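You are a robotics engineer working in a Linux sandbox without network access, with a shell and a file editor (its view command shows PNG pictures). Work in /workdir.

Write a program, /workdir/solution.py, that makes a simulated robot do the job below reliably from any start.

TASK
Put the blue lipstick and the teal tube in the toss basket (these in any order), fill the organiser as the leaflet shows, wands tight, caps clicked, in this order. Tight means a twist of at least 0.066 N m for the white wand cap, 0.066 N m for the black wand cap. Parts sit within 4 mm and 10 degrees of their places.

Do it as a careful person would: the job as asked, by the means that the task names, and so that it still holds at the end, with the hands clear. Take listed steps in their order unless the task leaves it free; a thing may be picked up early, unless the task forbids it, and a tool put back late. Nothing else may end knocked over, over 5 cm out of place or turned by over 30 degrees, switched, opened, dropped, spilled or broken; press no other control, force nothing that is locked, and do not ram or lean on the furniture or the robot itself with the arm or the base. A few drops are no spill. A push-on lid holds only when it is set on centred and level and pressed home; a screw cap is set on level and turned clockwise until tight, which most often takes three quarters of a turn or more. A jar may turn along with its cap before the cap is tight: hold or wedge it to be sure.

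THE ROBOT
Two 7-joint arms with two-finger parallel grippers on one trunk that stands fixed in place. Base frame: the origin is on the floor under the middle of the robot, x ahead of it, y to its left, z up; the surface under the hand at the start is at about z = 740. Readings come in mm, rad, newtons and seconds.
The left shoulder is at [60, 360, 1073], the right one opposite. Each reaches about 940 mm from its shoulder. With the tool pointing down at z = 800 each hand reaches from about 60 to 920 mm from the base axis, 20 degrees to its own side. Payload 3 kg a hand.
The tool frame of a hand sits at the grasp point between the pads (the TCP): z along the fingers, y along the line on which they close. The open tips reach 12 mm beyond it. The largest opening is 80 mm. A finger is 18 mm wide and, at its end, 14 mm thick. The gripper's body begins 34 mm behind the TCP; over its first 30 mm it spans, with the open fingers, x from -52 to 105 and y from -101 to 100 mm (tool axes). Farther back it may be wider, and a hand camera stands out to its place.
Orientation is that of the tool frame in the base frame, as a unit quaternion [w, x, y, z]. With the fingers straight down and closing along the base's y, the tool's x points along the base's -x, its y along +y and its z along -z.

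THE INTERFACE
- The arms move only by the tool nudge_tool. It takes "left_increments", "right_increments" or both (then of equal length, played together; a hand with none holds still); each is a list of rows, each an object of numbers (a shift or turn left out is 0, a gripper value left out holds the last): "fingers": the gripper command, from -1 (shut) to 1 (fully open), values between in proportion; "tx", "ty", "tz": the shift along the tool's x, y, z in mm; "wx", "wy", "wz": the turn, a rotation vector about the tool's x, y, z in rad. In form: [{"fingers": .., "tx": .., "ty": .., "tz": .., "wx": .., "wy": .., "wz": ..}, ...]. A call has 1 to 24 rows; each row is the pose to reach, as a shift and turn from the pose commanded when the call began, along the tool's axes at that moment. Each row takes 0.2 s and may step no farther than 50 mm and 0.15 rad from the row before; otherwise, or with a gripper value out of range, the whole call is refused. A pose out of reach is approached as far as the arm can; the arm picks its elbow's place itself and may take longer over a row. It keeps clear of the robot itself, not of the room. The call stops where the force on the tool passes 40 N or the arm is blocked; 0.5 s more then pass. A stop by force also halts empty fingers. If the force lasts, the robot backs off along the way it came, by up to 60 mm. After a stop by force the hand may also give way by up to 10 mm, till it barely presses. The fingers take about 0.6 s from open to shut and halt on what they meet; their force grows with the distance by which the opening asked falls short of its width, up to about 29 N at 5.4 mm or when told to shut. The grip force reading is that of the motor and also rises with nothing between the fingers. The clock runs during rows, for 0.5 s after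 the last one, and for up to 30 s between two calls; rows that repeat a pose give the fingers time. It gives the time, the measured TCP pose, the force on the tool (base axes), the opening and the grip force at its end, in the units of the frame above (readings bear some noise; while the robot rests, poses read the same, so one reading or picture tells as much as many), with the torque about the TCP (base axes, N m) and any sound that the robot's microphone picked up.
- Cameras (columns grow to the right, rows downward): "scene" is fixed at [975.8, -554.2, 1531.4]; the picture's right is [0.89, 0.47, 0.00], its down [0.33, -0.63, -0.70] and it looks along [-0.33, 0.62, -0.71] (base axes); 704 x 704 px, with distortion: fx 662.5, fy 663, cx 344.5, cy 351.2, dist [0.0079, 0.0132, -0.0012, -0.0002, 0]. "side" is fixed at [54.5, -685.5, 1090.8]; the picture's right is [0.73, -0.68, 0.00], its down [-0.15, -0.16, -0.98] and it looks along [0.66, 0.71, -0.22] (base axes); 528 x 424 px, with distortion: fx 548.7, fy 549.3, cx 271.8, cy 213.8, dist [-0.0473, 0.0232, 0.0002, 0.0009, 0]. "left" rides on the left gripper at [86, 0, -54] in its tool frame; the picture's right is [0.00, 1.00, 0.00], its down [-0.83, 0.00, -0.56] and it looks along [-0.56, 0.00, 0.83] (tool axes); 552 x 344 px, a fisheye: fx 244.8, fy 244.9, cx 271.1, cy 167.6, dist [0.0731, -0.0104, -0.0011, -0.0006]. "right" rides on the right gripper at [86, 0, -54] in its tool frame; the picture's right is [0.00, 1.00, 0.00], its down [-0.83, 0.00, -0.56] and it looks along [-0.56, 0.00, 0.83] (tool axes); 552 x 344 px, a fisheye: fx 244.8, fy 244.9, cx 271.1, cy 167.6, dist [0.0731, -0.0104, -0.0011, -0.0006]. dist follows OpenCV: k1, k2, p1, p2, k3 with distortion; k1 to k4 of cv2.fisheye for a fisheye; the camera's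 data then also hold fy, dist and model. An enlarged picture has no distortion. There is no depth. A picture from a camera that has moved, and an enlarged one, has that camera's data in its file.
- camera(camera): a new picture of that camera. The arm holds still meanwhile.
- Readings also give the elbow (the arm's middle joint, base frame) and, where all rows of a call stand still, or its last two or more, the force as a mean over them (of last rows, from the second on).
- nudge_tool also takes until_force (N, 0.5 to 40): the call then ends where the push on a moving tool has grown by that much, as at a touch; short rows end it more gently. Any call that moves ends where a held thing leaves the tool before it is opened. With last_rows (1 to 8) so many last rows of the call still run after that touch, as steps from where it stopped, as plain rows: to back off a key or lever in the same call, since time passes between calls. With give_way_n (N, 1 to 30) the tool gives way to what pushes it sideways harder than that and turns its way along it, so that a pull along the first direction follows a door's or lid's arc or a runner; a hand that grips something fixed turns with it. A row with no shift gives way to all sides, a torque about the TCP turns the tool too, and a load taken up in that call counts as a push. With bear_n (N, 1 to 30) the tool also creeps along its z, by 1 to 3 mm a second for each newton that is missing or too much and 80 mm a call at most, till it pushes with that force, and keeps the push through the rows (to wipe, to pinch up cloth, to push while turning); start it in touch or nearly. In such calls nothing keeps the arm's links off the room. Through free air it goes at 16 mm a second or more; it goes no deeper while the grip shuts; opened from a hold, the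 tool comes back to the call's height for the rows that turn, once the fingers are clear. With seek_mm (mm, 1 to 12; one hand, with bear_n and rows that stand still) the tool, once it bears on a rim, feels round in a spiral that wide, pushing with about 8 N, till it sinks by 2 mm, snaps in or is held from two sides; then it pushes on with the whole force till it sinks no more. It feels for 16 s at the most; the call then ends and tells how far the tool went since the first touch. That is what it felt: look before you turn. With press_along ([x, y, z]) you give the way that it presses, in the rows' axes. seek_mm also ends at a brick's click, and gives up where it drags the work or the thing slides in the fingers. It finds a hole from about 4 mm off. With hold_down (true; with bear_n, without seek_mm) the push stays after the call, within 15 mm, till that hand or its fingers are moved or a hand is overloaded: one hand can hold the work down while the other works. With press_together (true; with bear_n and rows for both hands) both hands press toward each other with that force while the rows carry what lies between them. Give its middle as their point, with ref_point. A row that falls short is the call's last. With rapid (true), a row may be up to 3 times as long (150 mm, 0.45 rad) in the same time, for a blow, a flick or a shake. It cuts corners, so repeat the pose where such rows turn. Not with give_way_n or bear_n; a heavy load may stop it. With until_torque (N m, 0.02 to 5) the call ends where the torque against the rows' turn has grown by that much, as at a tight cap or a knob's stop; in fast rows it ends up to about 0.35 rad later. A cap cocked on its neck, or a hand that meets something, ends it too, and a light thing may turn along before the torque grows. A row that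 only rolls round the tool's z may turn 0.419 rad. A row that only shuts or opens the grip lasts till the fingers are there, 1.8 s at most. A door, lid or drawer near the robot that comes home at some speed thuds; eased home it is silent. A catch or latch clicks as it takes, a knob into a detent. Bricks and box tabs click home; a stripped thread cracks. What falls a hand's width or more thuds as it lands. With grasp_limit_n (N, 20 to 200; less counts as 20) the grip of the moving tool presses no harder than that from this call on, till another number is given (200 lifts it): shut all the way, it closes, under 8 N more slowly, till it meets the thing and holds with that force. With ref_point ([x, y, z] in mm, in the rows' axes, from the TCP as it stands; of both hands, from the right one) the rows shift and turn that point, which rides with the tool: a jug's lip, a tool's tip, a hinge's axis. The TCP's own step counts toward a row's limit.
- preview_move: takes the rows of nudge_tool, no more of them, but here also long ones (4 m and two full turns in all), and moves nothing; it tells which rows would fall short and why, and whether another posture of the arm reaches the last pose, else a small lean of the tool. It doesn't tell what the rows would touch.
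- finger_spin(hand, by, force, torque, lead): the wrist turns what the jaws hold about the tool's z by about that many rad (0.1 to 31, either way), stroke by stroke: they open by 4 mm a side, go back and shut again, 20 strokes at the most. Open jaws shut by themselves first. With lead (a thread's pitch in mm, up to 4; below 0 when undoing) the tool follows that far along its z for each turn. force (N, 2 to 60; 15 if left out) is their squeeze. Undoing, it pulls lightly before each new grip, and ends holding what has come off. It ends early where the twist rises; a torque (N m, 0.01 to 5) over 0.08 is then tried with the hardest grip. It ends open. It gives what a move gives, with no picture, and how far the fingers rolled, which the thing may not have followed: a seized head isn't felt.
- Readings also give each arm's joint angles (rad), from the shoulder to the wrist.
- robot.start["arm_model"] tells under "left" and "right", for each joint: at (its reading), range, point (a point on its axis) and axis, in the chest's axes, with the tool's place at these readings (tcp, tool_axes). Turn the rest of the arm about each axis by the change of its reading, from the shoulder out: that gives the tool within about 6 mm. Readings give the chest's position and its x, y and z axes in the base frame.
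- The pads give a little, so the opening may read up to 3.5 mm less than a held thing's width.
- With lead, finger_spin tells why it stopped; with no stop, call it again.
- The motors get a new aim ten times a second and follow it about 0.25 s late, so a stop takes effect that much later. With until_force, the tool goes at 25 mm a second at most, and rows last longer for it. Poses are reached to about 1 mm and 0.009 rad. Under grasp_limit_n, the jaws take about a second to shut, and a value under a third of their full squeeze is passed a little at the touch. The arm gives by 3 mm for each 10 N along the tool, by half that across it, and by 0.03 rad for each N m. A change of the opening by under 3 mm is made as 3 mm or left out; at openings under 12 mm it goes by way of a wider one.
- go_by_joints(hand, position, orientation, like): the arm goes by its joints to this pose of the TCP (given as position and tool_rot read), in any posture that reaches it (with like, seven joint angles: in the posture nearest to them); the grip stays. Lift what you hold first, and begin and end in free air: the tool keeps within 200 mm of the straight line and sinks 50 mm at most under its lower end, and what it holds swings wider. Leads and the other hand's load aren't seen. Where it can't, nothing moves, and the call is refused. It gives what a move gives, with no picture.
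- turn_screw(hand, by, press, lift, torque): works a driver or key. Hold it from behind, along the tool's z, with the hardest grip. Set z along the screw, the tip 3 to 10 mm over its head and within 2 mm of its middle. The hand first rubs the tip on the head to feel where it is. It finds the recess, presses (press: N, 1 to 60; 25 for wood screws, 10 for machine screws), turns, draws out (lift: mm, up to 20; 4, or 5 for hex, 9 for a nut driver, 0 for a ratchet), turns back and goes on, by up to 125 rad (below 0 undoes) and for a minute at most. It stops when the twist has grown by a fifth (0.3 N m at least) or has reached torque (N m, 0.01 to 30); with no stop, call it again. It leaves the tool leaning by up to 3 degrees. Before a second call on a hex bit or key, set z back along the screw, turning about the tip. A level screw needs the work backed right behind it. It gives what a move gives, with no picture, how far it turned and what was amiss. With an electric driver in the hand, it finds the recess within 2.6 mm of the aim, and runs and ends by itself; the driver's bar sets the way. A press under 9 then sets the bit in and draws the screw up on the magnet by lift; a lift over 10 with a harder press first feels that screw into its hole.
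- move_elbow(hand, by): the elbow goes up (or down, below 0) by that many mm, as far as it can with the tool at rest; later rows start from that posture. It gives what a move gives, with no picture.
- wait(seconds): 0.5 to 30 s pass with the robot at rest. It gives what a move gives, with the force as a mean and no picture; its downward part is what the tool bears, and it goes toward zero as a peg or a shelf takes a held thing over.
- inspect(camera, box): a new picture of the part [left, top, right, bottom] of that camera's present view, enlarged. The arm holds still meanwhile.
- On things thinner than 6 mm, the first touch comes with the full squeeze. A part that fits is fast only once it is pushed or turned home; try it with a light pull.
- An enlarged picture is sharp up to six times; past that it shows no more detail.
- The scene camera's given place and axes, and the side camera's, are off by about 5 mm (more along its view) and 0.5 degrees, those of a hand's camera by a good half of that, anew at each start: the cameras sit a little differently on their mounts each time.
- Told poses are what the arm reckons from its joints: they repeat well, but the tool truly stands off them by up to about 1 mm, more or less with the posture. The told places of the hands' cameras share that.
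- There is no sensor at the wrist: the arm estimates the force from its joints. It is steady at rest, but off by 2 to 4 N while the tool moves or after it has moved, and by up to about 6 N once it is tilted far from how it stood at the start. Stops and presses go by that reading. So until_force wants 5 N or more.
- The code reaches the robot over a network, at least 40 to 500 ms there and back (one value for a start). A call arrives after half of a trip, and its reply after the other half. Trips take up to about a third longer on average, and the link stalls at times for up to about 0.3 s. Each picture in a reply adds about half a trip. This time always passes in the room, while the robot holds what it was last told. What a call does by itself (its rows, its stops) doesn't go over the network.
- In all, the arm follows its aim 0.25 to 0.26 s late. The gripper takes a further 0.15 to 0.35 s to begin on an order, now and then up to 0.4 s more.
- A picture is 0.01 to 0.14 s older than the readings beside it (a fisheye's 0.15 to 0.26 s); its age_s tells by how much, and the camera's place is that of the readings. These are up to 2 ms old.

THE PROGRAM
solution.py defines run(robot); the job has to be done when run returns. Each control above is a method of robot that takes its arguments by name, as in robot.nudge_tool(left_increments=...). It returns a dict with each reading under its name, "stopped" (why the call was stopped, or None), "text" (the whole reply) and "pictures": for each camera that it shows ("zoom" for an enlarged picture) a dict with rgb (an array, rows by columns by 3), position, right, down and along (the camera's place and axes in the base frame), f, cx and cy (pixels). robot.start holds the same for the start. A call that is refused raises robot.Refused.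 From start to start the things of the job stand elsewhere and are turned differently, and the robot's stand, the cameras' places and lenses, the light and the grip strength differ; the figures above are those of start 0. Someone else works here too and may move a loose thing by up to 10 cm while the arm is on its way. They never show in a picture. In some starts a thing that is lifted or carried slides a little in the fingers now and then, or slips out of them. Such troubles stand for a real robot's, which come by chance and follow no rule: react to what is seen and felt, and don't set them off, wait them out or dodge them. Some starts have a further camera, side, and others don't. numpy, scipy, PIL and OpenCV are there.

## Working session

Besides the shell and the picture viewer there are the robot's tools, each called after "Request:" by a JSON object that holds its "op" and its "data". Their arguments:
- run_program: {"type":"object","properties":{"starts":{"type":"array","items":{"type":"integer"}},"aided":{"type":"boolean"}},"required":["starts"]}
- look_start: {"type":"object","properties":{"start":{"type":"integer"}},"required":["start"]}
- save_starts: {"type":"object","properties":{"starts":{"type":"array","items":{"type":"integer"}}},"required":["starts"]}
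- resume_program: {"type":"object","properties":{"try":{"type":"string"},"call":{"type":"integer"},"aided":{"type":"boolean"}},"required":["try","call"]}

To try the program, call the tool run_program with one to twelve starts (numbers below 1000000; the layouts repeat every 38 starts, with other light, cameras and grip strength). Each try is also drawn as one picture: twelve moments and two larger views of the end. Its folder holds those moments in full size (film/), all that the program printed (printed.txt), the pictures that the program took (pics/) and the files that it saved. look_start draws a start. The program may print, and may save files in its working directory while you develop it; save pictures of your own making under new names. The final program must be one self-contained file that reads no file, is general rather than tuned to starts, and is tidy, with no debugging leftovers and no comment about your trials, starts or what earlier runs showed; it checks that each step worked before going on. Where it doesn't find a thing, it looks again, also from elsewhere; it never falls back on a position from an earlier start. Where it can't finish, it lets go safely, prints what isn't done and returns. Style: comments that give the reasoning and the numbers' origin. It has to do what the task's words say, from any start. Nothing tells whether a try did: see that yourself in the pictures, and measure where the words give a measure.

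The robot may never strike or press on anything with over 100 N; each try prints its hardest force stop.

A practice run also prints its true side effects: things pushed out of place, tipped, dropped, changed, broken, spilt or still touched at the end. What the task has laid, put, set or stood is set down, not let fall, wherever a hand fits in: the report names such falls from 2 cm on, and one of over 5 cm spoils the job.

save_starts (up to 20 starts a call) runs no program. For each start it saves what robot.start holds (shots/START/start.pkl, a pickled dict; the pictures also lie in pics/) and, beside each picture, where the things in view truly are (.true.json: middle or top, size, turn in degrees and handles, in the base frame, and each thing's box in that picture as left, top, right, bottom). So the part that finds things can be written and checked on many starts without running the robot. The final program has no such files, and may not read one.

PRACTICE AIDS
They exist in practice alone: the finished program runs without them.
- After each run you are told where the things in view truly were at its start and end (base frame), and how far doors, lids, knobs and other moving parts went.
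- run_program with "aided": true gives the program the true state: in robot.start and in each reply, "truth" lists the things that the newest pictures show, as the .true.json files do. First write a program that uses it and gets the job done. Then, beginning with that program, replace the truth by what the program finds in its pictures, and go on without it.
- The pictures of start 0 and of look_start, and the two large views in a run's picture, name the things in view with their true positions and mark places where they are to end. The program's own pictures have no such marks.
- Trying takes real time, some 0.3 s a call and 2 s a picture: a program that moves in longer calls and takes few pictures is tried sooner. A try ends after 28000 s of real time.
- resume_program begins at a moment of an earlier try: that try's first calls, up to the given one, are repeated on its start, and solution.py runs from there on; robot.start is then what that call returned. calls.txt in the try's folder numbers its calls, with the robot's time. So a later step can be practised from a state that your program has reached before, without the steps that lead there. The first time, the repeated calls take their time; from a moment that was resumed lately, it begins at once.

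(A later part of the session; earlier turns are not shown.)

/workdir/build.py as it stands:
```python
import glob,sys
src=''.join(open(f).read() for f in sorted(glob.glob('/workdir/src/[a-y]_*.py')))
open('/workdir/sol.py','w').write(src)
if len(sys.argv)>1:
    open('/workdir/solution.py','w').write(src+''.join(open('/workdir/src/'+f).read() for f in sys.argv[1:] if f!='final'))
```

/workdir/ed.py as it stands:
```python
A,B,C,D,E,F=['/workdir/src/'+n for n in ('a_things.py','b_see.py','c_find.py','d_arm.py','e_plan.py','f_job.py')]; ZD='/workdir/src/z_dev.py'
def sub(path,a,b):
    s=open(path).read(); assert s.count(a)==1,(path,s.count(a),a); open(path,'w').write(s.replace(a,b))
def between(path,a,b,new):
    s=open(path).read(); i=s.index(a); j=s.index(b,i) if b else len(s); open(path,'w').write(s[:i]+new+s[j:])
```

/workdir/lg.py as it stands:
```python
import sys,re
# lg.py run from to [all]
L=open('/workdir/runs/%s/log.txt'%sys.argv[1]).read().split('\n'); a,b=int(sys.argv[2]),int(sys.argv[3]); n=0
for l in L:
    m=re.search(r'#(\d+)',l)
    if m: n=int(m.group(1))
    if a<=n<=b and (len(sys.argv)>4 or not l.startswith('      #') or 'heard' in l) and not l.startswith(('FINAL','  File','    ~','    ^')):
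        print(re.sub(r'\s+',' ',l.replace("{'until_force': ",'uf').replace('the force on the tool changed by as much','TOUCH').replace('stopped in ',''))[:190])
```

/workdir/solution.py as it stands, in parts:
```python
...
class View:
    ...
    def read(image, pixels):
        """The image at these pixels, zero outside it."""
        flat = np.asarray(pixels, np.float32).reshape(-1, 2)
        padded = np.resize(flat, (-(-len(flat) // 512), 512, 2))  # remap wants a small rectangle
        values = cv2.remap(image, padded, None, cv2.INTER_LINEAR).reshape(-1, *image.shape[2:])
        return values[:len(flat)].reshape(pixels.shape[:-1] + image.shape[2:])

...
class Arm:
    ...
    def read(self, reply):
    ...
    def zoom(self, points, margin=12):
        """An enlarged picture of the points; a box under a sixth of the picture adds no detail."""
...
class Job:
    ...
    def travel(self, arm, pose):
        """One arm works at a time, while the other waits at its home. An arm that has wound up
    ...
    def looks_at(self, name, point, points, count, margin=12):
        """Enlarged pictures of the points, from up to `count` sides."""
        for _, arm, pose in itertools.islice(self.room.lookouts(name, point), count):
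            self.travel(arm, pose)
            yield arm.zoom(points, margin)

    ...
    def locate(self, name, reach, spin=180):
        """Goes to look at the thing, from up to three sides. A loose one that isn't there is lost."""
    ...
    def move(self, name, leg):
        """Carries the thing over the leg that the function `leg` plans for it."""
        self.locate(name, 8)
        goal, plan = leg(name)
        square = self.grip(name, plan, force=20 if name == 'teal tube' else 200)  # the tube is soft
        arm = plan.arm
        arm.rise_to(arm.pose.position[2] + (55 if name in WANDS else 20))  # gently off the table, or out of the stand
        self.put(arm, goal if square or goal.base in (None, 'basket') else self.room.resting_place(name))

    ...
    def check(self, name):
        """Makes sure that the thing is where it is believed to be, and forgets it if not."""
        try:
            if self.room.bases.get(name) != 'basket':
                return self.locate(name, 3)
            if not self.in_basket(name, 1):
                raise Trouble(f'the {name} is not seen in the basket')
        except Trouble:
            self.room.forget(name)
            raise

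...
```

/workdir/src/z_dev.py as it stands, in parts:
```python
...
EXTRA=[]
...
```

Request:
{"op": "run_program", "data": {"starts": [124,107,111,114,118,121,127,129], "aided": true}}

```text
start 124: the program ran to its end; ended at 2635 s after 1354 calls; force stops 0; side effects: none; picture: runs/031_start124/film.png
truly, at the start (base frame, mm): blue lipstick middle [729.0, 288.0, 770.0], turned -57.0 degrees; toss basket top [788.0, -182.0, 742.0], turned 168.0 degrees; teal tube middle [825.0, 337.0, 781.0], turned -37.0 degrees; marble organiser middle [600.0, 122.0, 755.0], turned 171.0 degrees; gold satin lipstick middle [452.0, 245.0, 774.0], turned 81.0 degrees; black satin lipstick middle [801.0, 173.0, 774.0], turned 54.0 degrees; red satin lipstick middle [823.0, 224.0, 774.0], turned -144.0 degrees; green satin lipstick middle [769.0, 468.0, 778.0], turned -179.0 degrees; pink lip cream middle [520.0, -109.0, 773.0], turned 147.0 degrees; orange lip cream middle [600.0, 29.0, 789.0], turned -66.0 degrees; purple lip cream middle [844.0, 172.0, 773.0], turned 88.0 degrees; brown lip cream middle [588.0, -23.0, 789.0], turned -81.0 degrees; gold lipstick cap middle [619.0, 283.0, 762.0], turned -105.0 degrees; black lipstick cap middle [746.0, 170.0, 762.0], turned -176.0 degrees; red lipstick cap middle [503.0, 315.0, 762.0], turned 19.0 degrees; white wand cap middle [754.0, -35.0, 795.0], turned -104.0 degrees
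truly, at the end (base frame, mm): blue lipstick middle [764.0, -176.0, 772.0], turned -17.0 degrees; toss basket top [788.0, -182.0, 742.0], turned 168.0 degrees; teal tube middle [811.0, -187.0, 783.0], turned -179.0 degrees; marble organiser middle [600.0, 122.0, 755.0], turned 171.0 degrees; gold satin lipstick middle [663.0, 132.0, 784.0], turned 177.0 degrees; black satin lipstick middle [623.0, 139.0, 784.0], turned -46.0 degrees; red satin lipstick middle [584.0, 145.0, 784.0], turned -179.0 degrees; green satin lipstick middle [544.0, 152.0, 788.0], turned 116.0 degrees; pink lip cream middle [656.0, 87.0, 783.0], turned 170.0 degrees; orange lip cream middle [616.0, 93.0, 799.0], turned -99.0 degrees; purple lip cream middle [577.0, 100.0, 783.0], turned 79.0 degrees; brown lip cream middle [537.0, 106.0, 799.0], turned -10.0 degrees; gold lipstick cap middle [663.0, 132.0, 804.0], turned -106.0 degrees; black lipstick cap middle [623.0, 139.0, 804.0], turned -167.0 degrees; red lipstick cap middle [584.0, 145.0, 804.0], turned 14.0 degrees; white wand cap middle [656.0, 87.0, 805.0], turned -101.0 degrees
Looking again: the white wand cap slipped out of the fingers.
Looking again: the right arm fell short of a pose.
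Looking again: the white wand cap is not seen where it was.
Looking again: the black wand cap slipped out of the fingers.
All is in its place.
done 15/15 calls 1352 real 2340 cpu 400

start 107: the program ran to its end; ended at 2955 s after 1509 calls; force stops 0; side effects: none; picture: runs/031_start107/film.png
truly, at the start (base frame, mm): blue lipstick middle [760.0, 415.0, 770.0], turned 127.0 degrees; toss basket top [507.0, -142.0, 742.0], turned -149.0 degrees; teal tube middle [684.0, 331.0, 781.0], turned -55.0 degrees; marble organiser middle [549.0, 190.0, 755.0], turned -72.0 degrees; gold satin lipstick middle [573.0, 348.0, 774.0], turned -99.0 degrees; black satin lipstick middle [465.0, 400.0, 774.0], turned 45.0 degrees; red satin lipstick middle [702.0, 1.0, 774.0], turned -40.0 degrees; green satin lipstick middle [668.0, 151.0, 778.0], turned -30.0 degrees; pink lip cream middle [751.0, 49.0, 773.0], turned 58.0 degrees; orange lip cream middle [512.0, 42.0, 789.0], turned -54.0 degrees; purple lip cream middle [503.0, -41.0, 773.0], turned 14.0 degrees; brown lip cream middle [656.0, 6.0, 789.0], turned -87.0 degrees; gold lipstick cap middle [770.0, 157.0, 762.0], turned -131.0 degrees; black lipstick cap middle [770.0, 204.0, 762.0], turned 164.0 degrees; red lipstick cap middle [677.0, 286.0, 762.0], turned -14.0 degrees; white wand cap middle [713.0, -82.0, 795.0], turned -84.0 degrees
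truly, at the end (base frame, mm): blue lipstick middle [528.0, -129.0, 772.0], turned 170.0 degrees; toss basket top [507.0, -142.0, 742.0], turned -149.0 degrees; teal tube middle [486.0, -154.0, 783.0], turned -102.0 degrees; marble organiser middle [549.0, 190.0, 755.0], turned -72.0 degrees; gold satin lipstick middle [511.0, 240.0, 784.0], turned 92.0 degrees; black satin lipstick middle [523.0, 203.0, 784.0], turned -87.0 degrees; red satin lipstick middle [536.0, 165.0, 784.0], turned -48.0 degrees; green satin lipstick middle [549.0, 127.0, 788.0], turned -146.0 degrees; pink lip cream middle [555.0, 254.0, 783.0], turned 17.0 degrees; orange lip cream middle [567.0, 216.0, 799.0], turned -71.0 degrees; purple lip cream middle [580.0, 179.0, 783.0], turned -73.0 degrees; brown lip cream middle [593.0, 142.0, 799.0], turned -71.0 degrees; gold lipstick cap middle [511.0, 240.0, 804.0], turned -59.0 degrees; black lipstick cap middle [523.0, 203.0, 804.0], turned 130.0 degrees; red lipstick cap middle [536.0, 165.0, 804.0], turned -22.0 degrees; white wand cap middle [555.0, 254.0, 805.0], turned -162.0 degrees
Looking again: the white wand cap slipped out of the fingers.
Looking again: no hand can get at the white wand cap.
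Looking again: the left arm fell short of a pose.
Looking again: no hand can get at the white wand cap.
Looking again: the black cap slipped out of the fingers.
All is in its place.
done 15/15 calls 1507 real 2602 cpu 439

start 111: the program ran to its end; ended at 2947 s after 1342 calls; force stops 0; side effects: none; picture: runs/031_start111/film.png
truly, at the start (base frame, mm): blue lipstick middle [569.0, 245.0, 770.0], turned 164.0 degrees; toss basket top [560.0, -147.0, 742.0], turned -115.0 degrees; teal tube middle [841.0, 278.0, 781.0], turned -75.0 degrees; marble organiser middle [625.0, 59.0, 755.0], turned 96.0 degrees; gold satin lipstick middle [800.0, 214.0, 774.0], turned 82.0 degrees; black satin lipstick middle [482.0, 37.0, 774.0], turned 64.0 degrees; red satin lipstick middle [787.0, 108.0, 774.0], turned -127.0 degrees; green satin lipstick middle [708.0, 262.0, 778.0], turned -111.0 degrees; pink lip cream middle [841.0, -130.0, 773.0], turned 79.0 degrees; orange lip cream middle [672.0, -95.0, 789.0], turned -87.0 degrees; purple lip cream middle [512.0, 143.0, 773.0], turned 32.0 degrees; brown lip cream middle [742.0, -33.0, 789.0], turned -115.0 degrees; gold lipstick cap middle [684.0, 406.0, 762.0], turned -73.0 degrees; black lipstick cap middle [815.0, -3.0, 762.0], turned 35.0 degrees; red lipstick cap middle [518.0, 290.0, 762.0], turned 44.0 degrees; white wand cap middle [755.0, -100.0, 795.0], turned -78.0 degrees
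truly, at the end (base frame, mm): blue lipstick middle [574.0, -102.0, 774.0], turned 105.0 degrees; toss basket top [560.0, -146.0, 742.0], turned -115.0 degrees; teal tube middle [565.0, -144.0, 749.0], turned 161.0 degrees; marble organiser middle [625.0, 59.0, 755.0], turned 96.0 degrees; gold satin lipstick middle [652.0, 0.0, 784.0], turned -11.0 degrees; black satin lipstick middle [648.0, 40.0, 784.0], turned 1.0 degrees; red satin lipstick middle [643.0, 80.0, 784.0], turned 146.0 degrees; green satin lipstick middle [639.0, 120.0, 788.0], turned 165.0 degrees; pink lip cream middle [605.0, -3.0, 783.0], turned 94.0 degrees; orange lip cream middle [601.0, 36.0, 799.0], turned 6.0 degrees; purple lip cream middle [597.0, 76.0, 783.0], turned 94.0 degrees; brown lip cream middle [594.0, 116.0, 799.0], turned -84.0 degrees; gold lipstick cap middle [652.0, 0.0, 804.0], turned 155.0 degrees; black lipstick cap middle [648.0, 40.0, 804.0], turned 161.0 degrees; red lipstick cap middle [643.0, 80.0, 804.0], turned 31.0 degrees; white wand cap middle [605.0, -3.0, 805.0], turned 95.0 degrees
Looking again: the teal tube slipped out of the fingers.
Looking again: a move was stopped: stopped in row 9 (left hand): the force on the tool changed by as much as was asked; the commanded pose now lies on the row's line, as far along as the tool got.
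Looking again: a move was stopped: stopped in row 9 (left hand): the force on the tool changed by as much as was asked; the commanded pose now lies on the row's line, as far along as the tool got.
Looking again: the red lipstick slipped out of the fingers.
All is in its place.
done 15/15 calls 1340 real 2642 cpu 414

start 114: the program ran to its end; ended at 1799 s after 1031 calls; force stops 0; side effects: none; picture: runs/031_start114/film.png
truly, at the start (base frame, mm): blue lipstick middle [538.0, 403.0, 770.0], turned 148.0 degrees; toss basket top [708.0, -265.0, 742.0], turned -90.0 degrees; teal tube middle [761.0, 260.0, 781.0], turned -60.0 degrees; marble organiser middle [637.0, 49.0, 755.0], turned -96.0 degrees; gold satin lipstick middle [792.0, 201.0, 774.0], turned -144.0 degrees; black satin lipstick middle [755.0, 411.0, 774.0], turned 113.0 degrees; red satin lipstick middle [540.0, 274.0, 774.0], turned 26.0 degrees; green satin lipstick middle [841.0, 114.0, 778.0], turned 145.0 degrees; pink lip cream middle [813.0, -51.0, 773.0], turned 65.0 degrees; orange lip cream middle [726.0, 46.0, 789.0], turned -82.0 degrees; purple lip cream middle [836.0, -271.0, 773.0], turned 130.0 degrees; brown lip cream middle [750.0, -133.0, 789.0], turned -84.0 degrees; gold lipstick cap middle [543.0, 73.0, 762.0], turned -74.0 degrees; black lipstick cap middle [908.0, 314.0, 762.0], turned 101.0 degrees; red lipstick cap middle [756.0, 323.0, 762.0], turned -19.0 degrees; white wand cap middle [799.0, -142.0, 795.0], turned -87.0 degrees
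truly, at the end (base frame, mm): blue lipstick middle [707.0, -240.0, 772.0], turned 83.0 degrees; toss basket top [708.0, -265.0, 742.0], turned -90.0 degrees; teal tube middle [707.0, -288.0, 783.0], turned -86.0 degrees; marble organiser middle [637.0, 49.0, 755.0], turned -96.0 degrees; gold satin lipstick middle [624.0, 111.0, 784.0], turned 138.0 degrees; black satin lipstick middle [619.0, 71.0, 784.0], turned 58.0 degrees; red satin lipstick middle [615.0, 32.0, 784.0], turned 144.0 degrees; green satin lipstick middle [611.0, -8.0, 788.0], turned 166.0 degrees; pink lip cream middle [670.0, 106.0, 783.0], turned -7.0 degrees; orange lip cream middle [666.0, 66.0, 799.0], turned -96.0 degrees; purple lip cream middle [661.0, 27.0, 783.0], turned -172.0 degrees; brown lip cream middle [657.0, -14.0, 799.0], turned -6.0 degrees; gold lipstick cap middle [624.0, 111.0, 804.0], turned -90.0 degrees; black lipstick cap middle [619.0, 71.0, 804.0], turned 105.0 degrees; red lipstick cap middle [615.0, 32.0, 804.0], turned -29.0 degrees; white wand cap middle [670.0, 106.0, 805.0], turned 82.0 degrees
Looking again: the teal tube slipped out of the fingers.
Looking again: the black lipstick slipped out of the fingers.
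All is in its place.
done 15/15 calls 1030 real 1824 cpu 282

start 118: the program ran to its end; ended at 1688 s after 904 calls; force stops 0; side effects: none; picture: runs/031_start118/film.png
truly, at the start (base frame, mm): blue lipstick middle [430.0, 259.0, 770.0], turned 55.0 degrees; toss basket top [549.0, -241.0, 742.0], turned -140.0 degrees; teal tube middle [696.0, 194.0, 781.0], turned -67.0 degrees; marble organiser middle [668.0, 19.0, 755.0], turned -94.0 degrees; gold satin lipstick middle [606.0, 394.0, 774.0], turned 158.0 degrees; black satin lipstick middle [528.0, 71.0, 774.0], turned -22.0 degrees; red satin lipstick middle [736.0, -141.0, 774.0], turned -75.0 degrees; green satin lipstick middle [690.0, 298.0, 778.0], turned -96.0 degrees; pink lip cream middle [560.0, -80.0, 773.0], turned -161.0 degrees; orange lip cream middle [691.0, -148.0, 789.0], turned -123.0 degrees; purple lip cream middle [786.0, -212.0, 773.0], turned 89.0 degrees; brown lip cream middle [715.0, -198.0, 789.0], turned -96.0 degrees; gold lipstick cap middle [808.0, 393.0, 762.0], turned -176.0 degrees; black lipstick cap middle [804.0, 7.0, 762.0], turned 45.0 degrees; red lipstick cap middle [775.0, 295.0, 762.0], turned -77.0 degrees; white wand cap middle [791.0, -87.0, 795.0], turned -82.0 degrees
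truly, at the end (base frame, mm): blue lipstick middle [578.0, -207.0, 774.0], turned 135.0 degrees; toss basket top [549.0, -241.0, 742.0], turned -140.0 degrees; teal tube middle [550.0, -243.0, 749.0], turned -46.0 degrees; marble organiser middle [668.0, 19.0, 755.0], turned -94.0 degrees; gold satin lipstick middle [652.0, 80.0, 784.0], turned -26.0 degrees; black satin lipstick middle [649.0, 40.0, 784.0], turned 46.0 degrees; red satin lipstick middle [647.0, 1.0, 784.0], turned -123.0 degrees; green satin lipstick middle [644.0, -40.0, 788.0], turned -19.0 degrees; pink lip cream middle [699.0, 77.0, 783.0], turned 175.0 degrees; orange lip cream middle [695.0, 37.0, 799.0], turned 176.0 degrees; purple lip cream middle [693.0, -3.0, 783.0], turned 85.0 degrees; brown lip cream middle [689.0, -43.0, 799.0], turned -94.0 degrees; gold lipstick cap middle [652.0, 80.0, 804.0], turned -153.0 degrees; black lipstick cap middle [649.0, 40.0, 804.0], turned 0.0 degrees; red lipstick cap middle [647.0, 1.0, 804.0], turned -78.0 degrees; white wand cap middle [699.0, 77.0, 805.0], turned 84.0 degrees
Looking again: the teal tube slipped out of the fingers.
All is in its place.
done 15/15 calls 903 real 1680 cpu 204

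start 121: the program ran to its end; ended at 1663 s after 867 calls; force stops 0; side effects: none; picture: runs/031_start121/film.png
truly, at the start (base frame, mm): blue lipstick middle [635.0, 146.0, 770.0], turned -84.0 degrees; toss basket top [708.0, -165.0, 742.0], turned -90.0 degrees; teal tube middle [691.0, 416.0, 781.0], turned -97.0 degrees; marble organiser middle [803.0, 186.0, 755.0], turned 4.0 degrees; gold satin lipstick middle [590.0, 137.0, 774.0], turned 96.0 degrees; black satin lipstick middle [744.0, 364.0, 774.0], turned 58.0 degrees; red satin lipstick middle [662.0, 44.0, 774.0], turned -70.0 degrees; green satin lipstick middle [758.0, 88.0, 778.0], turned -170.0 degrees; pink lip cream middle [604.0, -138.0, 773.0], turned -125.0 degrees; orange lip cream middle [761.0, 19.0, 789.0], turned -94.0 degrees; purple lip cream middle [866.0, -24.0, 773.0], turned 1.0 degrees; brown lip cream middle [645.0, -21.0, 789.0], turned -95.0 degrees; gold lipstick cap middle [707.0, 470.0, 762.0], turned 172.0 degrees; black lipstick cap middle [880.0, 519.0, 762.0], turned -93.0 degrees; red lipstick cap middle [618.0, 564.0, 762.0], turned 114.0 degrees; white wand cap middle [816.0, -19.0, 795.0], turned -89.0 degrees
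truly, at the end (base frame, mm): blue lipstick middle [706.0, -140.0, 772.0], turned -42.0 degrees; toss basket top [708.0, -165.0, 742.0], turned -90.0 degrees; teal tube middle [706.0, -189.0, 783.0], turned 168.0 degrees; marble organiser middle [761.0, 189.0, 755.0], turned 7.0 degrees; gold satin lipstick middle [704.0, 161.0, 784.0], turned 75.0 degrees; black satin lipstick middle [745.0, 166.0, 784.0], turned 75.0 degrees; red satin lipstick middle [785.0, 171.0, 784.0], turned -27.0 degrees; green satin lipstick middle [823.0, 177.0, 788.0], turned 173.0 degrees; pink lip cream middle [699.0, 207.0, 783.0], turned -174.0 degrees; orange lip cream middle [739.0, 211.0, 799.0], turned -173.0 degrees; purple lip cream middle [778.0, 217.0, 783.0], turned -175.0 degrees; brown lip cream middle [817.0, 222.0, 799.0], turned 8.0 degrees; gold lipstick cap middle [704.0, 161.0, 804.0], turned 143.0 degrees; black lipstick cap middle [745.0, 166.0, 804.0], turned -46.0 degrees; red lipstick cap middle [785.0, 171.0, 804.0], turned 100.0 degrees; white wand cap middle [699.0, 207.0, 805.0], turned 95.0 degrees
Looking again: the teal tube slipped out of the fingers.
All is in its place.
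done 15/15 calls 866 real 1600 cpu 192

start 127: the program ran to its end; ended at 1527 s after 837 calls; force stops 0; side effects: none; picture: runs/031_start127/film.png
truly, at the start (base frame, mm): blue lipstick middle [666.0, 479.0, 770.0], turned 80.0 degrees; toss basket top [690.0, -176.0, 742.0], turned 5.0 degrees; teal tube middle [705.0, 334.0, 781.0], turned -83.0 degrees; marble organiser middle [659.0, 111.0, 755.0], turned 172.0 degrees; gold satin lipstick middle [632.0, -12.0, 774.0], turned -28.0 degrees; black satin lipstick middle [829.0, 333.0, 774.0], turned -69.0 degrees; red satin lipstick middle [514.0, 18.0, 774.0], turned -83.0 degrees; green satin lipstick middle [792.0, 221.0, 778.0], turned 131.0 degrees; pink lip cream middle [575.0, 226.0, 773.0], turned -15.0 degrees; orange lip cream middle [602.0, -59.0, 789.0], turned -78.0 degrees; purple lip cream middle [516.0, 125.0, 773.0], turned -5.0 degrees; brown lip cream middle [592.0, -98.0, 789.0], turned -111.0 degrees; gold lipstick cap middle [488.0, 306.0, 762.0], turned -69.0 degrees; black lipstick cap middle [749.0, 223.0, 762.0], turned 173.0 degrees; red lipstick cap middle [754.0, 329.0, 762.0], turned -129.0 degrees; white wand cap middle [776.0, -20.0, 795.0], turned -88.0 degrees
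truly, at the end (base frame, mm): blue lipstick middle [714.0, -175.0, 772.0], turned -39.0 degrees; toss basket top [690.0, -176.0, 742.0], turned 5.0 degrees; teal tube middle [668.0, -178.0, 783.0], turned -18.0 degrees; marble organiser middle [659.0, 111.0, 755.0], turned 172.0 degrees; gold satin lipstick middle [722.0, 122.0, 784.0], turned 159.0 degrees; black satin lipstick middle [681.0, 129.0, 784.0], turned -112.0 degrees; red satin lipstick middle [642.0, 134.0, 784.0], turned 173.0 degrees; green satin lipstick middle [604.0, 139.0, 788.0], turned 79.0 degrees; pink lip cream middle [715.0, 77.0, 783.0], turned -9.0 degrees; orange lip cream middle [675.0, 82.0, 799.0], turned -97.0 degrees; purple lip cream middle [635.0, 89.0, 783.0], turned -9.0 degrees; brown lip cream middle [596.0, 94.0, 799.0], turned -8.0 degrees; gold lipstick cap middle [722.0, 122.0, 804.0], turned -50.0 degrees; black lipstick cap middle [681.0, 129.0, 804.0], turned 148.0 degrees; red lipstick cap middle [642.0, 134.0, 804.0], turned -141.0 degrees; white wand cap middle [715.0, 77.0, 805.0], turned 170.0 degrees
Looking again: the teal tube slipped out of the fingers.
All is in its place.
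done 15/15 calls 836 real 1438 cpu 156

start 129: the program ran to its end; ended at 1648 s after 832 calls; force stops 0; side effects: none; picture: runs/031_start129/film.png
truly, at the start (base frame, mm): blue lipstick middle [759.0, 352.0, 770.0], turned 1.0 degrees; toss basket top [550.0, -234.0, 742.0], turned -24.0 degrees; teal tube middle [693.0, 402.0, 781.0], turned -94.0 degrees; marble organiser middle [682.0, 239.0, 755.0], turned -172.0 degrees; gold satin lipstick middle [649.0, 361.0, 774.0], turned -121.0 degrees; black satin lipstick middle [450.0, 304.0, 774.0], turned -150.0 degrees; red satin lipstick middle [650.0, 95.0, 774.0], turned 170.0 degrees; green satin lipstick middle [785.0, 103.0, 778.0], turned -170.0 degrees; pink lip cream middle [574.0, -43.0, 773.0], turned -132.0 degrees; orange lip cream middle [522.0, -51.0, 789.0], turned -112.0 degrees; purple lip cream middle [486.0, 8.0, 773.0], turned 130.0 degrees; brown lip cream middle [597.0, -96.0, 789.0], turned -110.0 degrees; gold lipstick cap middle [585.0, 356.0, 762.0], turned 122.0 degrees; black lipstick cap middle [785.0, -85.0, 762.0], turned 16.0 degrees; red lipstick cap middle [454.0, 357.0, 762.0], turned 147.0 degrees; white wand cap middle [691.0, -87.0, 795.0], turned -89.0 degrees
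truly, at the end (base frame, mm): blue lipstick middle [529.0, -225.0, 772.0], turned -128.0 degrees; toss basket top [550.0, -234.0, 742.0], turned -24.0 degrees; teal tube middle [571.0, -244.0, 783.0], turned -62.0 degrees; marble organiser middle [682.0, 239.0, 755.0], turned -172.0 degrees; gold satin lipstick middle [740.0, 267.0, 784.0], turned -17.0 degrees; black satin lipstick middle [698.0, 262.0, 784.0], turned -114.0 degrees; red satin lipstick middle [659.0, 256.0, 784.0], turned 35.0 degrees; green satin lipstick middle [619.0, 251.0, 788.0], turned 135.0 degrees; pink lip cream middle [745.0, 221.0, 783.0], turned -84.0 degrees; orange lip cream middle [706.0, 215.0, 799.0], turned -173.0 degrees; purple lip cream middle [666.0, 210.0, 783.0], turned -84.0 degrees; brown lip cream middle [628.0, 205.0, 799.0], turned -82.0 degrees; gold lipstick cap middle [740.0, 267.0, 804.0], turned 128.0 degrees; black lipstick cap middle [698.0, 262.0, 804.0], turned 159.0 degrees; red lipstick cap middle [659.0, 256.0, 804.0], turned 150.0 degrees; white wand cap middle [745.0, 221.0, 805.0], turned -174.0 degrees
Looking again: the red lipstick slipped out of the fingers.
All is in its place.
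done 15/15 calls 831 real 1453 cpu 132
```

```bash
cd /workdir; for s in 124 107 111; do echo "--- $s"; grep -E "TROUBLE|!!|DROP|searched|push|drag|Trace|^END" runs/031_start$s/log.txt | cut -c1-170; done
```

```text
--- 124
  DROP #299 white wand cap row 8 of 17 from foot [752.8 -34.6 807. ] to hand [664.1, 68.2, 941.6]
  TROUBLE #300 the white wand cap slipped out of the fingers
  TROUBLE #453 the right arm fell short of a pose
  TROUBLE #459 the right arm fell short of a pose
  searched white wand cap None err [0.2 0.6 0.7] dyaw -0 ttilt 90
   !! #619 moved white wand cap [742.  37. 749.] -> [757.  37. 750.] tilt 88 yaw -141.0
  TROUBLE #629 the white wand cap is not seen where it was
  TROUBLE #634 the white wand cap is not seen where it was
  TROUBLE #637 the white wand cap is not seen where it was
  TROUBLE #640 the white wand cap is not seen where it was
  TROUBLE #640 the white wand cap is not seen where it was
  searched white wand cap None err [-0.7  0.   0.7] dyaw -0 ttilt 90
  DROP #863 black wand cap row 6 of 19 from foot [742.2 -77.3 807.1] to hand [653.4, 18.2, 949.6]
  TROUBLE #864 the black wand cap slipped out of the fingers
  searched black wand cap None 
  push black wand cap
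  pushed 
END done 15 1352 2634.9
--- 107
  DROP #264 white wand cap row 8 of 15 from foot [712.7 -81.5 806.6] to hand [544.6, 280.2, 949.7]
   !! #265 moved gold lipstick cap [770. 157. 762.] -> [790. 152. 750.] tilt 90 yaw -98.0
   !! #265 moved black lipstick cap [770. 204. 762.] -> [804. 266. 750.] tilt 89 yaw 138.0
  TROUBLE #265 the white wand cap slipped out of the fingers
  TROUBLE #320 the left arm fell short of a pose
  searched white wand cap None err [ 0.9 -0.6 -0.8] dyaw -22 ttilt 180
  searched gold cap None err [ 0.2  0.  -0.3] dyaw 0 ttilt 90
  searched black cap None err [ 1.   0.3 -0.3] dyaw -0 ttilt 89
  TROUBLE #389 no hand can get at the white wand cap
  searched white wand cap None err [ 0.8 -0.6 -0.8] dyaw -22 ttilt 180
  searched gold cap None err [-0.4 -0.1 -0.3] dyaw -0 ttilt 90
  searched black cap None err [ 0.8 -0.  -0.3] dyaw 0 ttilt 89
  TROUBLE #486 the left arm fell short of a pose
  searched white wand cap None err [ 0.3  0.1 -0.8] dyaw -23 ttilt 180
  searched gold cap None err [ 0.1  0.1 -0.3] dyaw 0 ttilt 90
  searched black cap None err [ 0.6 -0.1 -0.3] dyaw 0 ttilt 89
  push white wand cap
   !! #599 moved white wand cap [767. 184. 783.] -> [697. 194. 783.] tilt 178 yaw -96.0
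  pushed err [ 6.9 -0.6 -0.8] dyaw -1 ttilt 180
  TROUBLE #604 no hand can get at the white wand cap
  searched white wand cap None err [ 0.9  0.1 -0.8] dyaw -22 ttilt 180
  searched gold cap None err [ 0.2  0.1 -0.3] dyaw 0 ttilt 90
  searched black cap None err [ 0.9 -0.1 -0.3] dyaw -0 ttilt 89
   !! #1319 moved black lipstick cap [804. 266. 750.] -> [816. 261. 755.] tilt 95 yaw 116.0
  DROP #1364 black cap row 5 of 16 from foot [428.3  82.1 760.1] to hand [484.9, 155.1, 900.3]
  TROUBLE #1365 the black cap slipped out of the fingers
  searched black cap None err [ 0.2 -0.3 -0. ] dyaw -0 ttilt 0
END done 15 1507 2955.1
--- 111
  DROP #84 teal tube row 7 of 18 from foot [841.6 277.3 760. ] to hand [654.4, 0.2, 917.9]
  TROUBLE #85 the teal tube slipped out of the fingers
  searched teal tube None err [-1.1 -0.9 -0.3] dyaw -85 ttilt 70
  TROUBLE #200 a move was stopped: stopped in row 9 (left hand): the force on the tool changed by as much as was asked; the commanded pose now lies on the row's line, as 
  searched teal tube None err [-1.3 -1.1 -0.3] dyaw -85 ttilt 70
  TROUBLE #299 a move was stopped: stopped in row 9 (left hand): the force on the tool changed by as much as was asked; the commanded pose now lies on the row's line, as 
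  searched teal tube None err [-1.1 -0.9 -0.3] dyaw -85 ttilt 70
   !! #438 moved teal tube [489. -38. 746.] -> [486. -24. 747.] tilt 97 yaw -109.0
  DROP #1044 red lipstick row 8 of 24 from foot [304.2 498.4 985.6] to hand [479.1, 300.1, 982.9]
  TROUBLE #1045 the red lipstick slipped out of the fingers
  searched red lipstick None err [-0.8 -0.4 -0.3] dyaw 0 ttilt 90
END done 15 1340 2946.4
```

```bash
cd /workdir && python lg.py 031_start107 388 392 | cut -c1-150; echo ..; python lg.py 031_start107 470 487 a | cut -c1-130 | tail -12; echo ..; python lg.py 031_start107 585 606 | cut -c1-150; echo ..; python lg.py 031_start107 690 800 | grep -E "grip |put|lower|==" | cut -c1-150; echo; python lg.py 031_start111 185 201 a | cut -c1-170 | tail -14
```

```text
 #389 examine white wand cap q 0.67 shift [-0.1 -0.1 -0. ] err [ 0.8 -0.7 -0.8] dyaw -23 ttilt 180
 grip white wand cap none
 TROUBLE #389 no hand can get at the white wand cap
..
 searched black cap None err [ 0.8 -0. -0.3] dyaw 0 ttilt 89
 found [821.3 123.9 740. ] missing [] [('white wand cap', None, 'lean 180', 'err [ 0.8 -0.6 -0.8] dyaw -22 ttilt 180'), ('gold cap
== #476 t=939 white wand cap
 #477 l 21 rows [766.8, 184.4, 889.8] y-60 F [0.1, 1.0, -0.3] M 0.18 gap 80.1 J 0.5 -0.3 0.2 -0.9 e1243 
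 #479 examine white wand cap q 0.67 shift [ 0.1 0.1 -0. ] err [ 0.9 -0.5 -0.8] dyaw -23 ttilt 180
 grip white wand cap left [760.1 179.5 775.2] yaw 36 tilt 40 cost 17.9
 #480 l 3 rows f=-0.28 [766.8, 184.4, 889.8] y-60 F [0.1, 1.0, -0.4] M 0.18 gap 28.8 J 0.5 -0.3 0.2 -0.9 e1244 
 #481 l 19 rows [759.7, 179.5, 850.2] y36 F [1.8, -0.2, 2.0] M 0.6 gap 28.8 J 1.2 -1.0 0.5 0.9 e1164 
 #483 examine white wand cap q 0.78 shift [0.2 0.3 0. ] err [ 1.1 -0.2 -0.8] dyaw -23 ttilt 180
 #484 l 1 rows [759.7, 179.6, 848.3] y37 F [1.7, -0.2, 2.1] M 0.55 gap 28.8 J 1.2 -1.0 0.5 0.9 e1161 
 #485 l 15 rows uf8} [762.7, 177.7, 780.4] y36 F [1.6, -1.0, 0.2] M 0.68 gap 28.8 J 1.1 -0.9 0.6 0.9 e1118 
 TROUBLE #486 the left arm fell short of a pose
..
 gripped True 19.1
 put to None [440. 0. 740.] lean 0
 lower (0, 0) above -0.0 tip off [0.2 0.3] yaw -72 tilt -10 err [ 1.3 -0.5 -0. ] dyaw 0 ttilt 1
 #593 examine green lipstick q 0.88 shift [-0.4 0.5 0. ] err [ 0.8 -0.1 0. ] dyaw -0 ttilt 0
 push white wand cap
 #597 examine white wand cap q 0.70 shift [0.1 0.3 0. ] err [ 0.5 0.4 -0.8] dyaw -22 ttilt 180
 !! #599 moved white wand cap [767. 184. 783.] -> [697. 194. 783.] tilt 178 yaw -96.0
 pushed err [ 6.9 -0.6 -0.8] dyaw -1 ttilt 180
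 #604 examine white wand cap q 0.56 shift [-6.1 0.9 0. ] err [ 0.8 0.3 -0.8] dyaw -23 ttilt 180
 grip white wand cap none
 TROUBLE #604 no hand can get at the white wand cap
..
 grip green lipstick right [439.4 0.9 810. ] yaw 90 tilt 0 cost 0.3
 put to None [430. 80. 740.] lean 0
 lower (0, 0) above 0.2 tip off [0.4 0.1] yaw 118 tilt 0 err [0.3 1.3 0.2] dyaw 0 ttilt 0
 grip white wand cap left [701.2 202.1 775.2] yaw -106 tilt 40 cost 15.2
 put to None [367. -60. 749.7] lean 90
 lower (0, 0) above 2.1 tip off [-0.4 -0.5] yaw -180 tilt -50 err [ 0.6 -0.5 2. ] dyaw -4 ttilt 90
 grip white wand cap left [415.9 -58.5 754.2] yaw -8 tilt -0 cost 14.1
 put to None [453. -60. 749.7] lean 90
 lower (0, 0) above -0.1 tip off [-0.6 -0.4] yaw -180 tilt -0 err [-0.6 -0.3 0.6] dyaw -14 ttilt 90
 grip white wand cap left [370.1 -59.2 757.7] yaw -181 tilt -40 cost 6.9
 put to stand [713.4 -81.6 752. ] lean 0
 lower (0, 0) above -4.3 tip off [-0.1 0.1] yaw 6 tilt 50 err [-0.2 0. -4.3] dyaw -1 ttilt 1
 grip white wand cap left [714.3 -80.3 832. ] yaw -82 tilt 15 cost 0.8
 put to pink lip cream [555.2 254.9 765.7] lean 0

 #187 l 13 rows uf6} [401.0, 9.0, 793.7] y-135 F [-0.6, -0.1, 0.1] M 0.13 gap 14.4 J 0.2 0.5 -0.4 -1.3 e1324 ['row 12 (left hand): the force on the tool changed by as muc
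 lower (0, 0) above 0.0 tip off [ 1.5 -0.5] yaw -135 tilt 5 err [-0.6 -0.6 0. ] dyaw 0 ttilt 1
 #188 l 3 rows f=-0.49 [400.3, 9.7, 793.5] y-135 F [-0.3, 0.0, -0.6] M 0.12 gap 20.4 J 0.2 0.5 -0.4 -1.3 e1324 
 #189 l 5 rows [400.4, 9.3, 835.9] y-135 F [-1.1, -0.1, -1.3] M 0.03 gap 20.4 J 0.1 0.7 -0.3 -1.4 e1347 
 #191 examine gold lipstick q 0.90 shift [-0.7 0.7 0. ] err [-0.9 -0.2 0. ] dyaw -0 ttilt 0
 #192 l 15 rows [693.7, 100.8, 890.0] y-60 F [0.0, -0.7, -0.6] M 0.12 gap 20.4 J 0.1 0.3 -0.2 -0.5 e1279 
 #194 examine teal tube q 0.48 shift [-0.1 0.1 -0. ] err [-1.2 -0.9 -0.3] dyaw -85 ttilt 70
 grip teal tube left [716. 116.7 759.8] yaw 57 tilt -52 cost 7.8
 #195 l 3 rows f=-0.07 [693.8, 100.8, 890.1] y-60 F [0.1, -1.0, -0.6] M 0.1 gap 37.2 J 0.1 0.3 -0.2 -0.5 e1279 
 #196 l 24 rows [715.8, 116.4, 806.0] y57 F [-0.6, 0.4, -0.6] M 0.1 gap 37.2 J 0.0 0.2 0.6 0.9 e1142 
 #198 examine teal tube q 0.61 shift [0.8 0.3 0. ] err [-0.5 -0.5 -0.3] dyaw -85 ttilt 70
 #199 l 1 rows [716.9, 117.3, 803.9] y57 F [-0.1, 1.0, 0.2] M 0.12 gap 37.2 J 0.0 0.2 0.6 0.9 e1137 
 #200 l 9 rows uf8} [717.2, 117.7, 770.9] y57 F [1.5, 0.3, 0.2] M -0.09 gap 37.2 J 0.0 0.2 0.6 0.9 e1114 ['row 9 (left hand): TOUCH']
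 TROUBLE #200 a move was stopped: row 9 (left hand): TOUCH as was asked; the commanded pose now lies on the row's line, as far along as the tool got
```

```bash
cd /workdir && python lg.py 031_start124 445 461 a | cut -c1-140 | tail -16;  python lg.py 031_start124 608 631 a | cut -c1-150
```

```text
 #445 r 20 rows [327.5, -497.8, 1029.9] y-0 F [0.9, 0.7, 0.7] M 0.05 gap 79.9 J 0.4 -0.8 -0.7 0.1 e1269 
 #446 l 20 rows [754.7, 14.1, 889.7] y-90 F [-1.0, -0.7, -2.0] M 0.05 gap 79.9 J 0.2 0.3 0.2 -1.3 e1213 
 #449 l 20 rows [330.0, 500.4, 1028.6] y-0 F [-0.4, -0.9, 0.0] M -0.08 gap 79.9 J -0.4 -0.1 -0.1 -0.4 e1357 
 #450 r 24 rows [700.7, -90.1, 963.8] y-201 F [0.6, 0.4, 0.9] M 0.02 gap 79.9 J 2.7 -1.9 -1.0 -1.9 e1220 
 #451 r 7 rows [739.0, -51.2, 959.3] y-186 F [0.1, 0.8, 1.6] M 0.07 gap 79.9 J 2.9 -1.6 -1.4 -2.1 e1130 ['right hand out of reach, approache
 TROUBLE #453 the right arm fell short of a pose
 #454 r 24 rows [364.9, -463.5, 1026.3] y14 F [0.4, 1.4, 0.9] M 0.04 gap 79.9 J 0.9 -1.0 -1.0 0.3 e1156 
 #455 r 5 rows [329.7, -499.8, 1030.9] y0 F [0.5, 1.1, 1.0] M -0.05 gap 79.9 J 0.7 -1.0 -1.0 0.4 e1163 
 #456 r 24 rows [718.9, -74.4, 962.9] y-195 F [0.1, 1.4, 0.6] M -0.04 gap 79.9 J 2.7 -1.6 -1.3 -1.9 e1147 
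 #457 r 6 rows [738.8, -50.6, 959.9] y-186 F [0.6, 1.1, 1.4] M 0.08 gap 79.9 J 2.9 -1.6 -1.4 -2.1 e1130 ['right hand out of reach, approache
 TROUBLE #459 the right arm fell short of a pose
 #461 r 3 rows f=1.00 [739.2, -50.7, 959.9] y-186 F [0.4, 1.1, 1.7] M 0.0 gap 79.9 J 2.9 -1.6 -1.4 -2.1 e1130 
 #609 anyhow white wand cap [655.6 87.9 771.7] 1 q 0.27 lean 0 [653.3 86.3 808.7] err [-88.7 49.3 59.7] dyaw 38 ttilt 90
 searched white wand cap None err [0.2 0.6 0.7] dyaw -0 ttilt 90
 found [871.3 123.9 740. ] missing [] [('white wand cap', None, 'lean 90', 'err [0.2 0.6 0.7] dyaw -0 ttilt 90')]
== #609 t=1280 white wand cap
 #610 l 18 rows [741.7, 37.1, 890.4] y-60 F [-1.1, -0.6, 1.8] M 0.07 gap 79.9 J 0.3 0.2 -0.2 -0.5 e1216 
 #612 examine white wand cap q 0.44 shift [ 0.4 0.4 -0. ] err [0.6 1. 0.7] dyaw -0 ttilt 90
 grip white wand cap left [758.2 34.3 755. ] yaw -49 tilt 10 cost 15.8
 #613 l 3 rows f=0.12 [741.7, 37.2, 890.4] y-60 F [-1.0, -0.4, 1.7] M 0.08 gap 45.1 J 0.3 0.2 -0.2 -0.5 e1216 
 #614 l 8 rows [758.5, 34.3, 784.4] y-49 F [0.3, -1.6, 0.1] M 0.07 gap 45.1 J 0.3 0.2 -0.1 -0.4 e1169 
 #616 examine white wand cap q 0.53 shift [ 0.1 0.4 -0. ] err [0.7 1.3 0.7] dyaw -0 ttilt 90
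 #617 l 1 rows [758.2, 34.4, 782.1] y-49 F [0.1, -1.2, 1.2] M 0.15 gap 45.1 J 0.3 0.2 -0.1 -0.4 e1169 
 #618 l 6 rows uf8} [758.3, 34.6, 755.3] y-49 F [1.0, -0.1, 2.6] M 0.23 gap 45.1 J 0.3 0.2 -0.1 -0.4 e1150 
 #619 l 3 rows {'grasp_limit_n': 200} f=-1.00 [758.6, 34.6, 754.7] y-49 F [1.1, -0.4, 0.7] M 0.23 gap 18.5 J 0.3 0.2 -0.1 -0.4 e1148 
 !! #619 moved white wand cap [742. 37. 749.] -> [757. 37. 750.] tilt 88 yaw -141.0
 gripped True 18.5
 #621 l 6 rows [758.9, 34.8, 809.9] y-49 F [-1.2, -0.2, 0.3] M 0.11 gap 18.5 J 0.3 0.2 -0.1 -0.4 e1185 
 put to None [493. -20. 749.7] lean 90
 #622 l 24 rows [432.7, -19.1, 822.6] y-180 F [0.7, -0.4, 1.5] M 0.01 gap 18.5 J 0.0 0.7 -0.4 -2.1 e1307 
 #623 l 2 rows [434.1, -19.4, 783.4] y-180 F [0.7, -0.1, 0.7] M 0.13 gap 18.5 J 0.1 0.6 -0.4 -2.1 e1286 
 #624 l 13 rows uf6} [434.5, -20.2, 754.6] y-180 F [0.2, -0.7, 0.8] M 0.08 gap 18.5 J 0.1 0.6 -0.5 -2.1 e1267 ['row 12 (left hand): the force on the t
 lower (0, 0) above -0.3 tip off [ 0.9 -0.1] yaw -180 tilt 10 err [13.9 -0.2 0.5] dyaw 1 ttilt 88
 #625 l 3 rows f=-0.39 [434.5, -20.2, 754.5] y-180 F [-0.2, -0.7, 0.5] M 0.08 gap 24.4 J 0.1 0.6 -0.5 -2.1 e1267 
 #626 l 4 rows [434.2, -19.4, 786.8] y-180 F [0.2, -1.0, 0.4] M -0.08 gap 24.4 J 0.1 0.6 -0.4 -2.1 e1287 
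 TROUBLE #629 the white wand cap is not seen where it was
 #629 examine white wand cap q 0.25 shift [ 0.1 -1.4 -0. ] err [14. -0.7 0.7] dyaw -0 ttilt 90
 #630 l 24 rows [347.9, 417.0, 1002.3] y-29 F [1.5, -1.2, 0.6] M -0.04 gap 24.4 J -0.7 0.5 0.5 -1.1 e1329 
 #631 l 7 rows [329.7, 500.1, 1030.7] y-0 F [0.1, -2.1, -0.5] M 0.09 gap 24.4 J -1.0 0.5 0.4 -0.8 e1334 
```

```bash
cd /workdir && export OMP_NUM_THREADS=1 && cat > p13.py <<'E'
from ed import *
sub(F,'''            self.travel(arm, pose)
            yield arm.zoom(points, margin)''','''            with contextlib.suppress(Short):  # for a look, a place near it does as well
                self.travel(arm, pose)
            yield arm.zoom(points, margin)''')
sub(F,'''        self.locate(name, 8)
        goal, plan = leg(name)
''','''        before = self.things[name]
        self.locate(name, 8)
        goal, plan = leg(name)
        if not plan.arm:  # a grip at the very limit can be lost to a fraction of a mm; the approach looks again
            self.things[name] = before
            goal, plan = leg(name)
''')
sub(F,'''                return self.locate(name, 3)
''','''                return self.locate(name, 16 if self.things[name].lying else 3)  # it may have rolled
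''')
E
python p13.py && python build.py && cat > src/z_drop4.txt <<'E'
EXTRA.append(lambda spy,keep:setattr(spy,'drop',lambda n:0 if n in spy.drops or len(spy.drops)>2 else 0.01 if 'tube' in n or 'blue' in n else 0.02 if 'cream' in n else 0.03))
E
python build.py z_dev.py z_drop4.txt && python -c "import ast;ast.parse(open('solution.py').read())"
```

```text
(no output)
```

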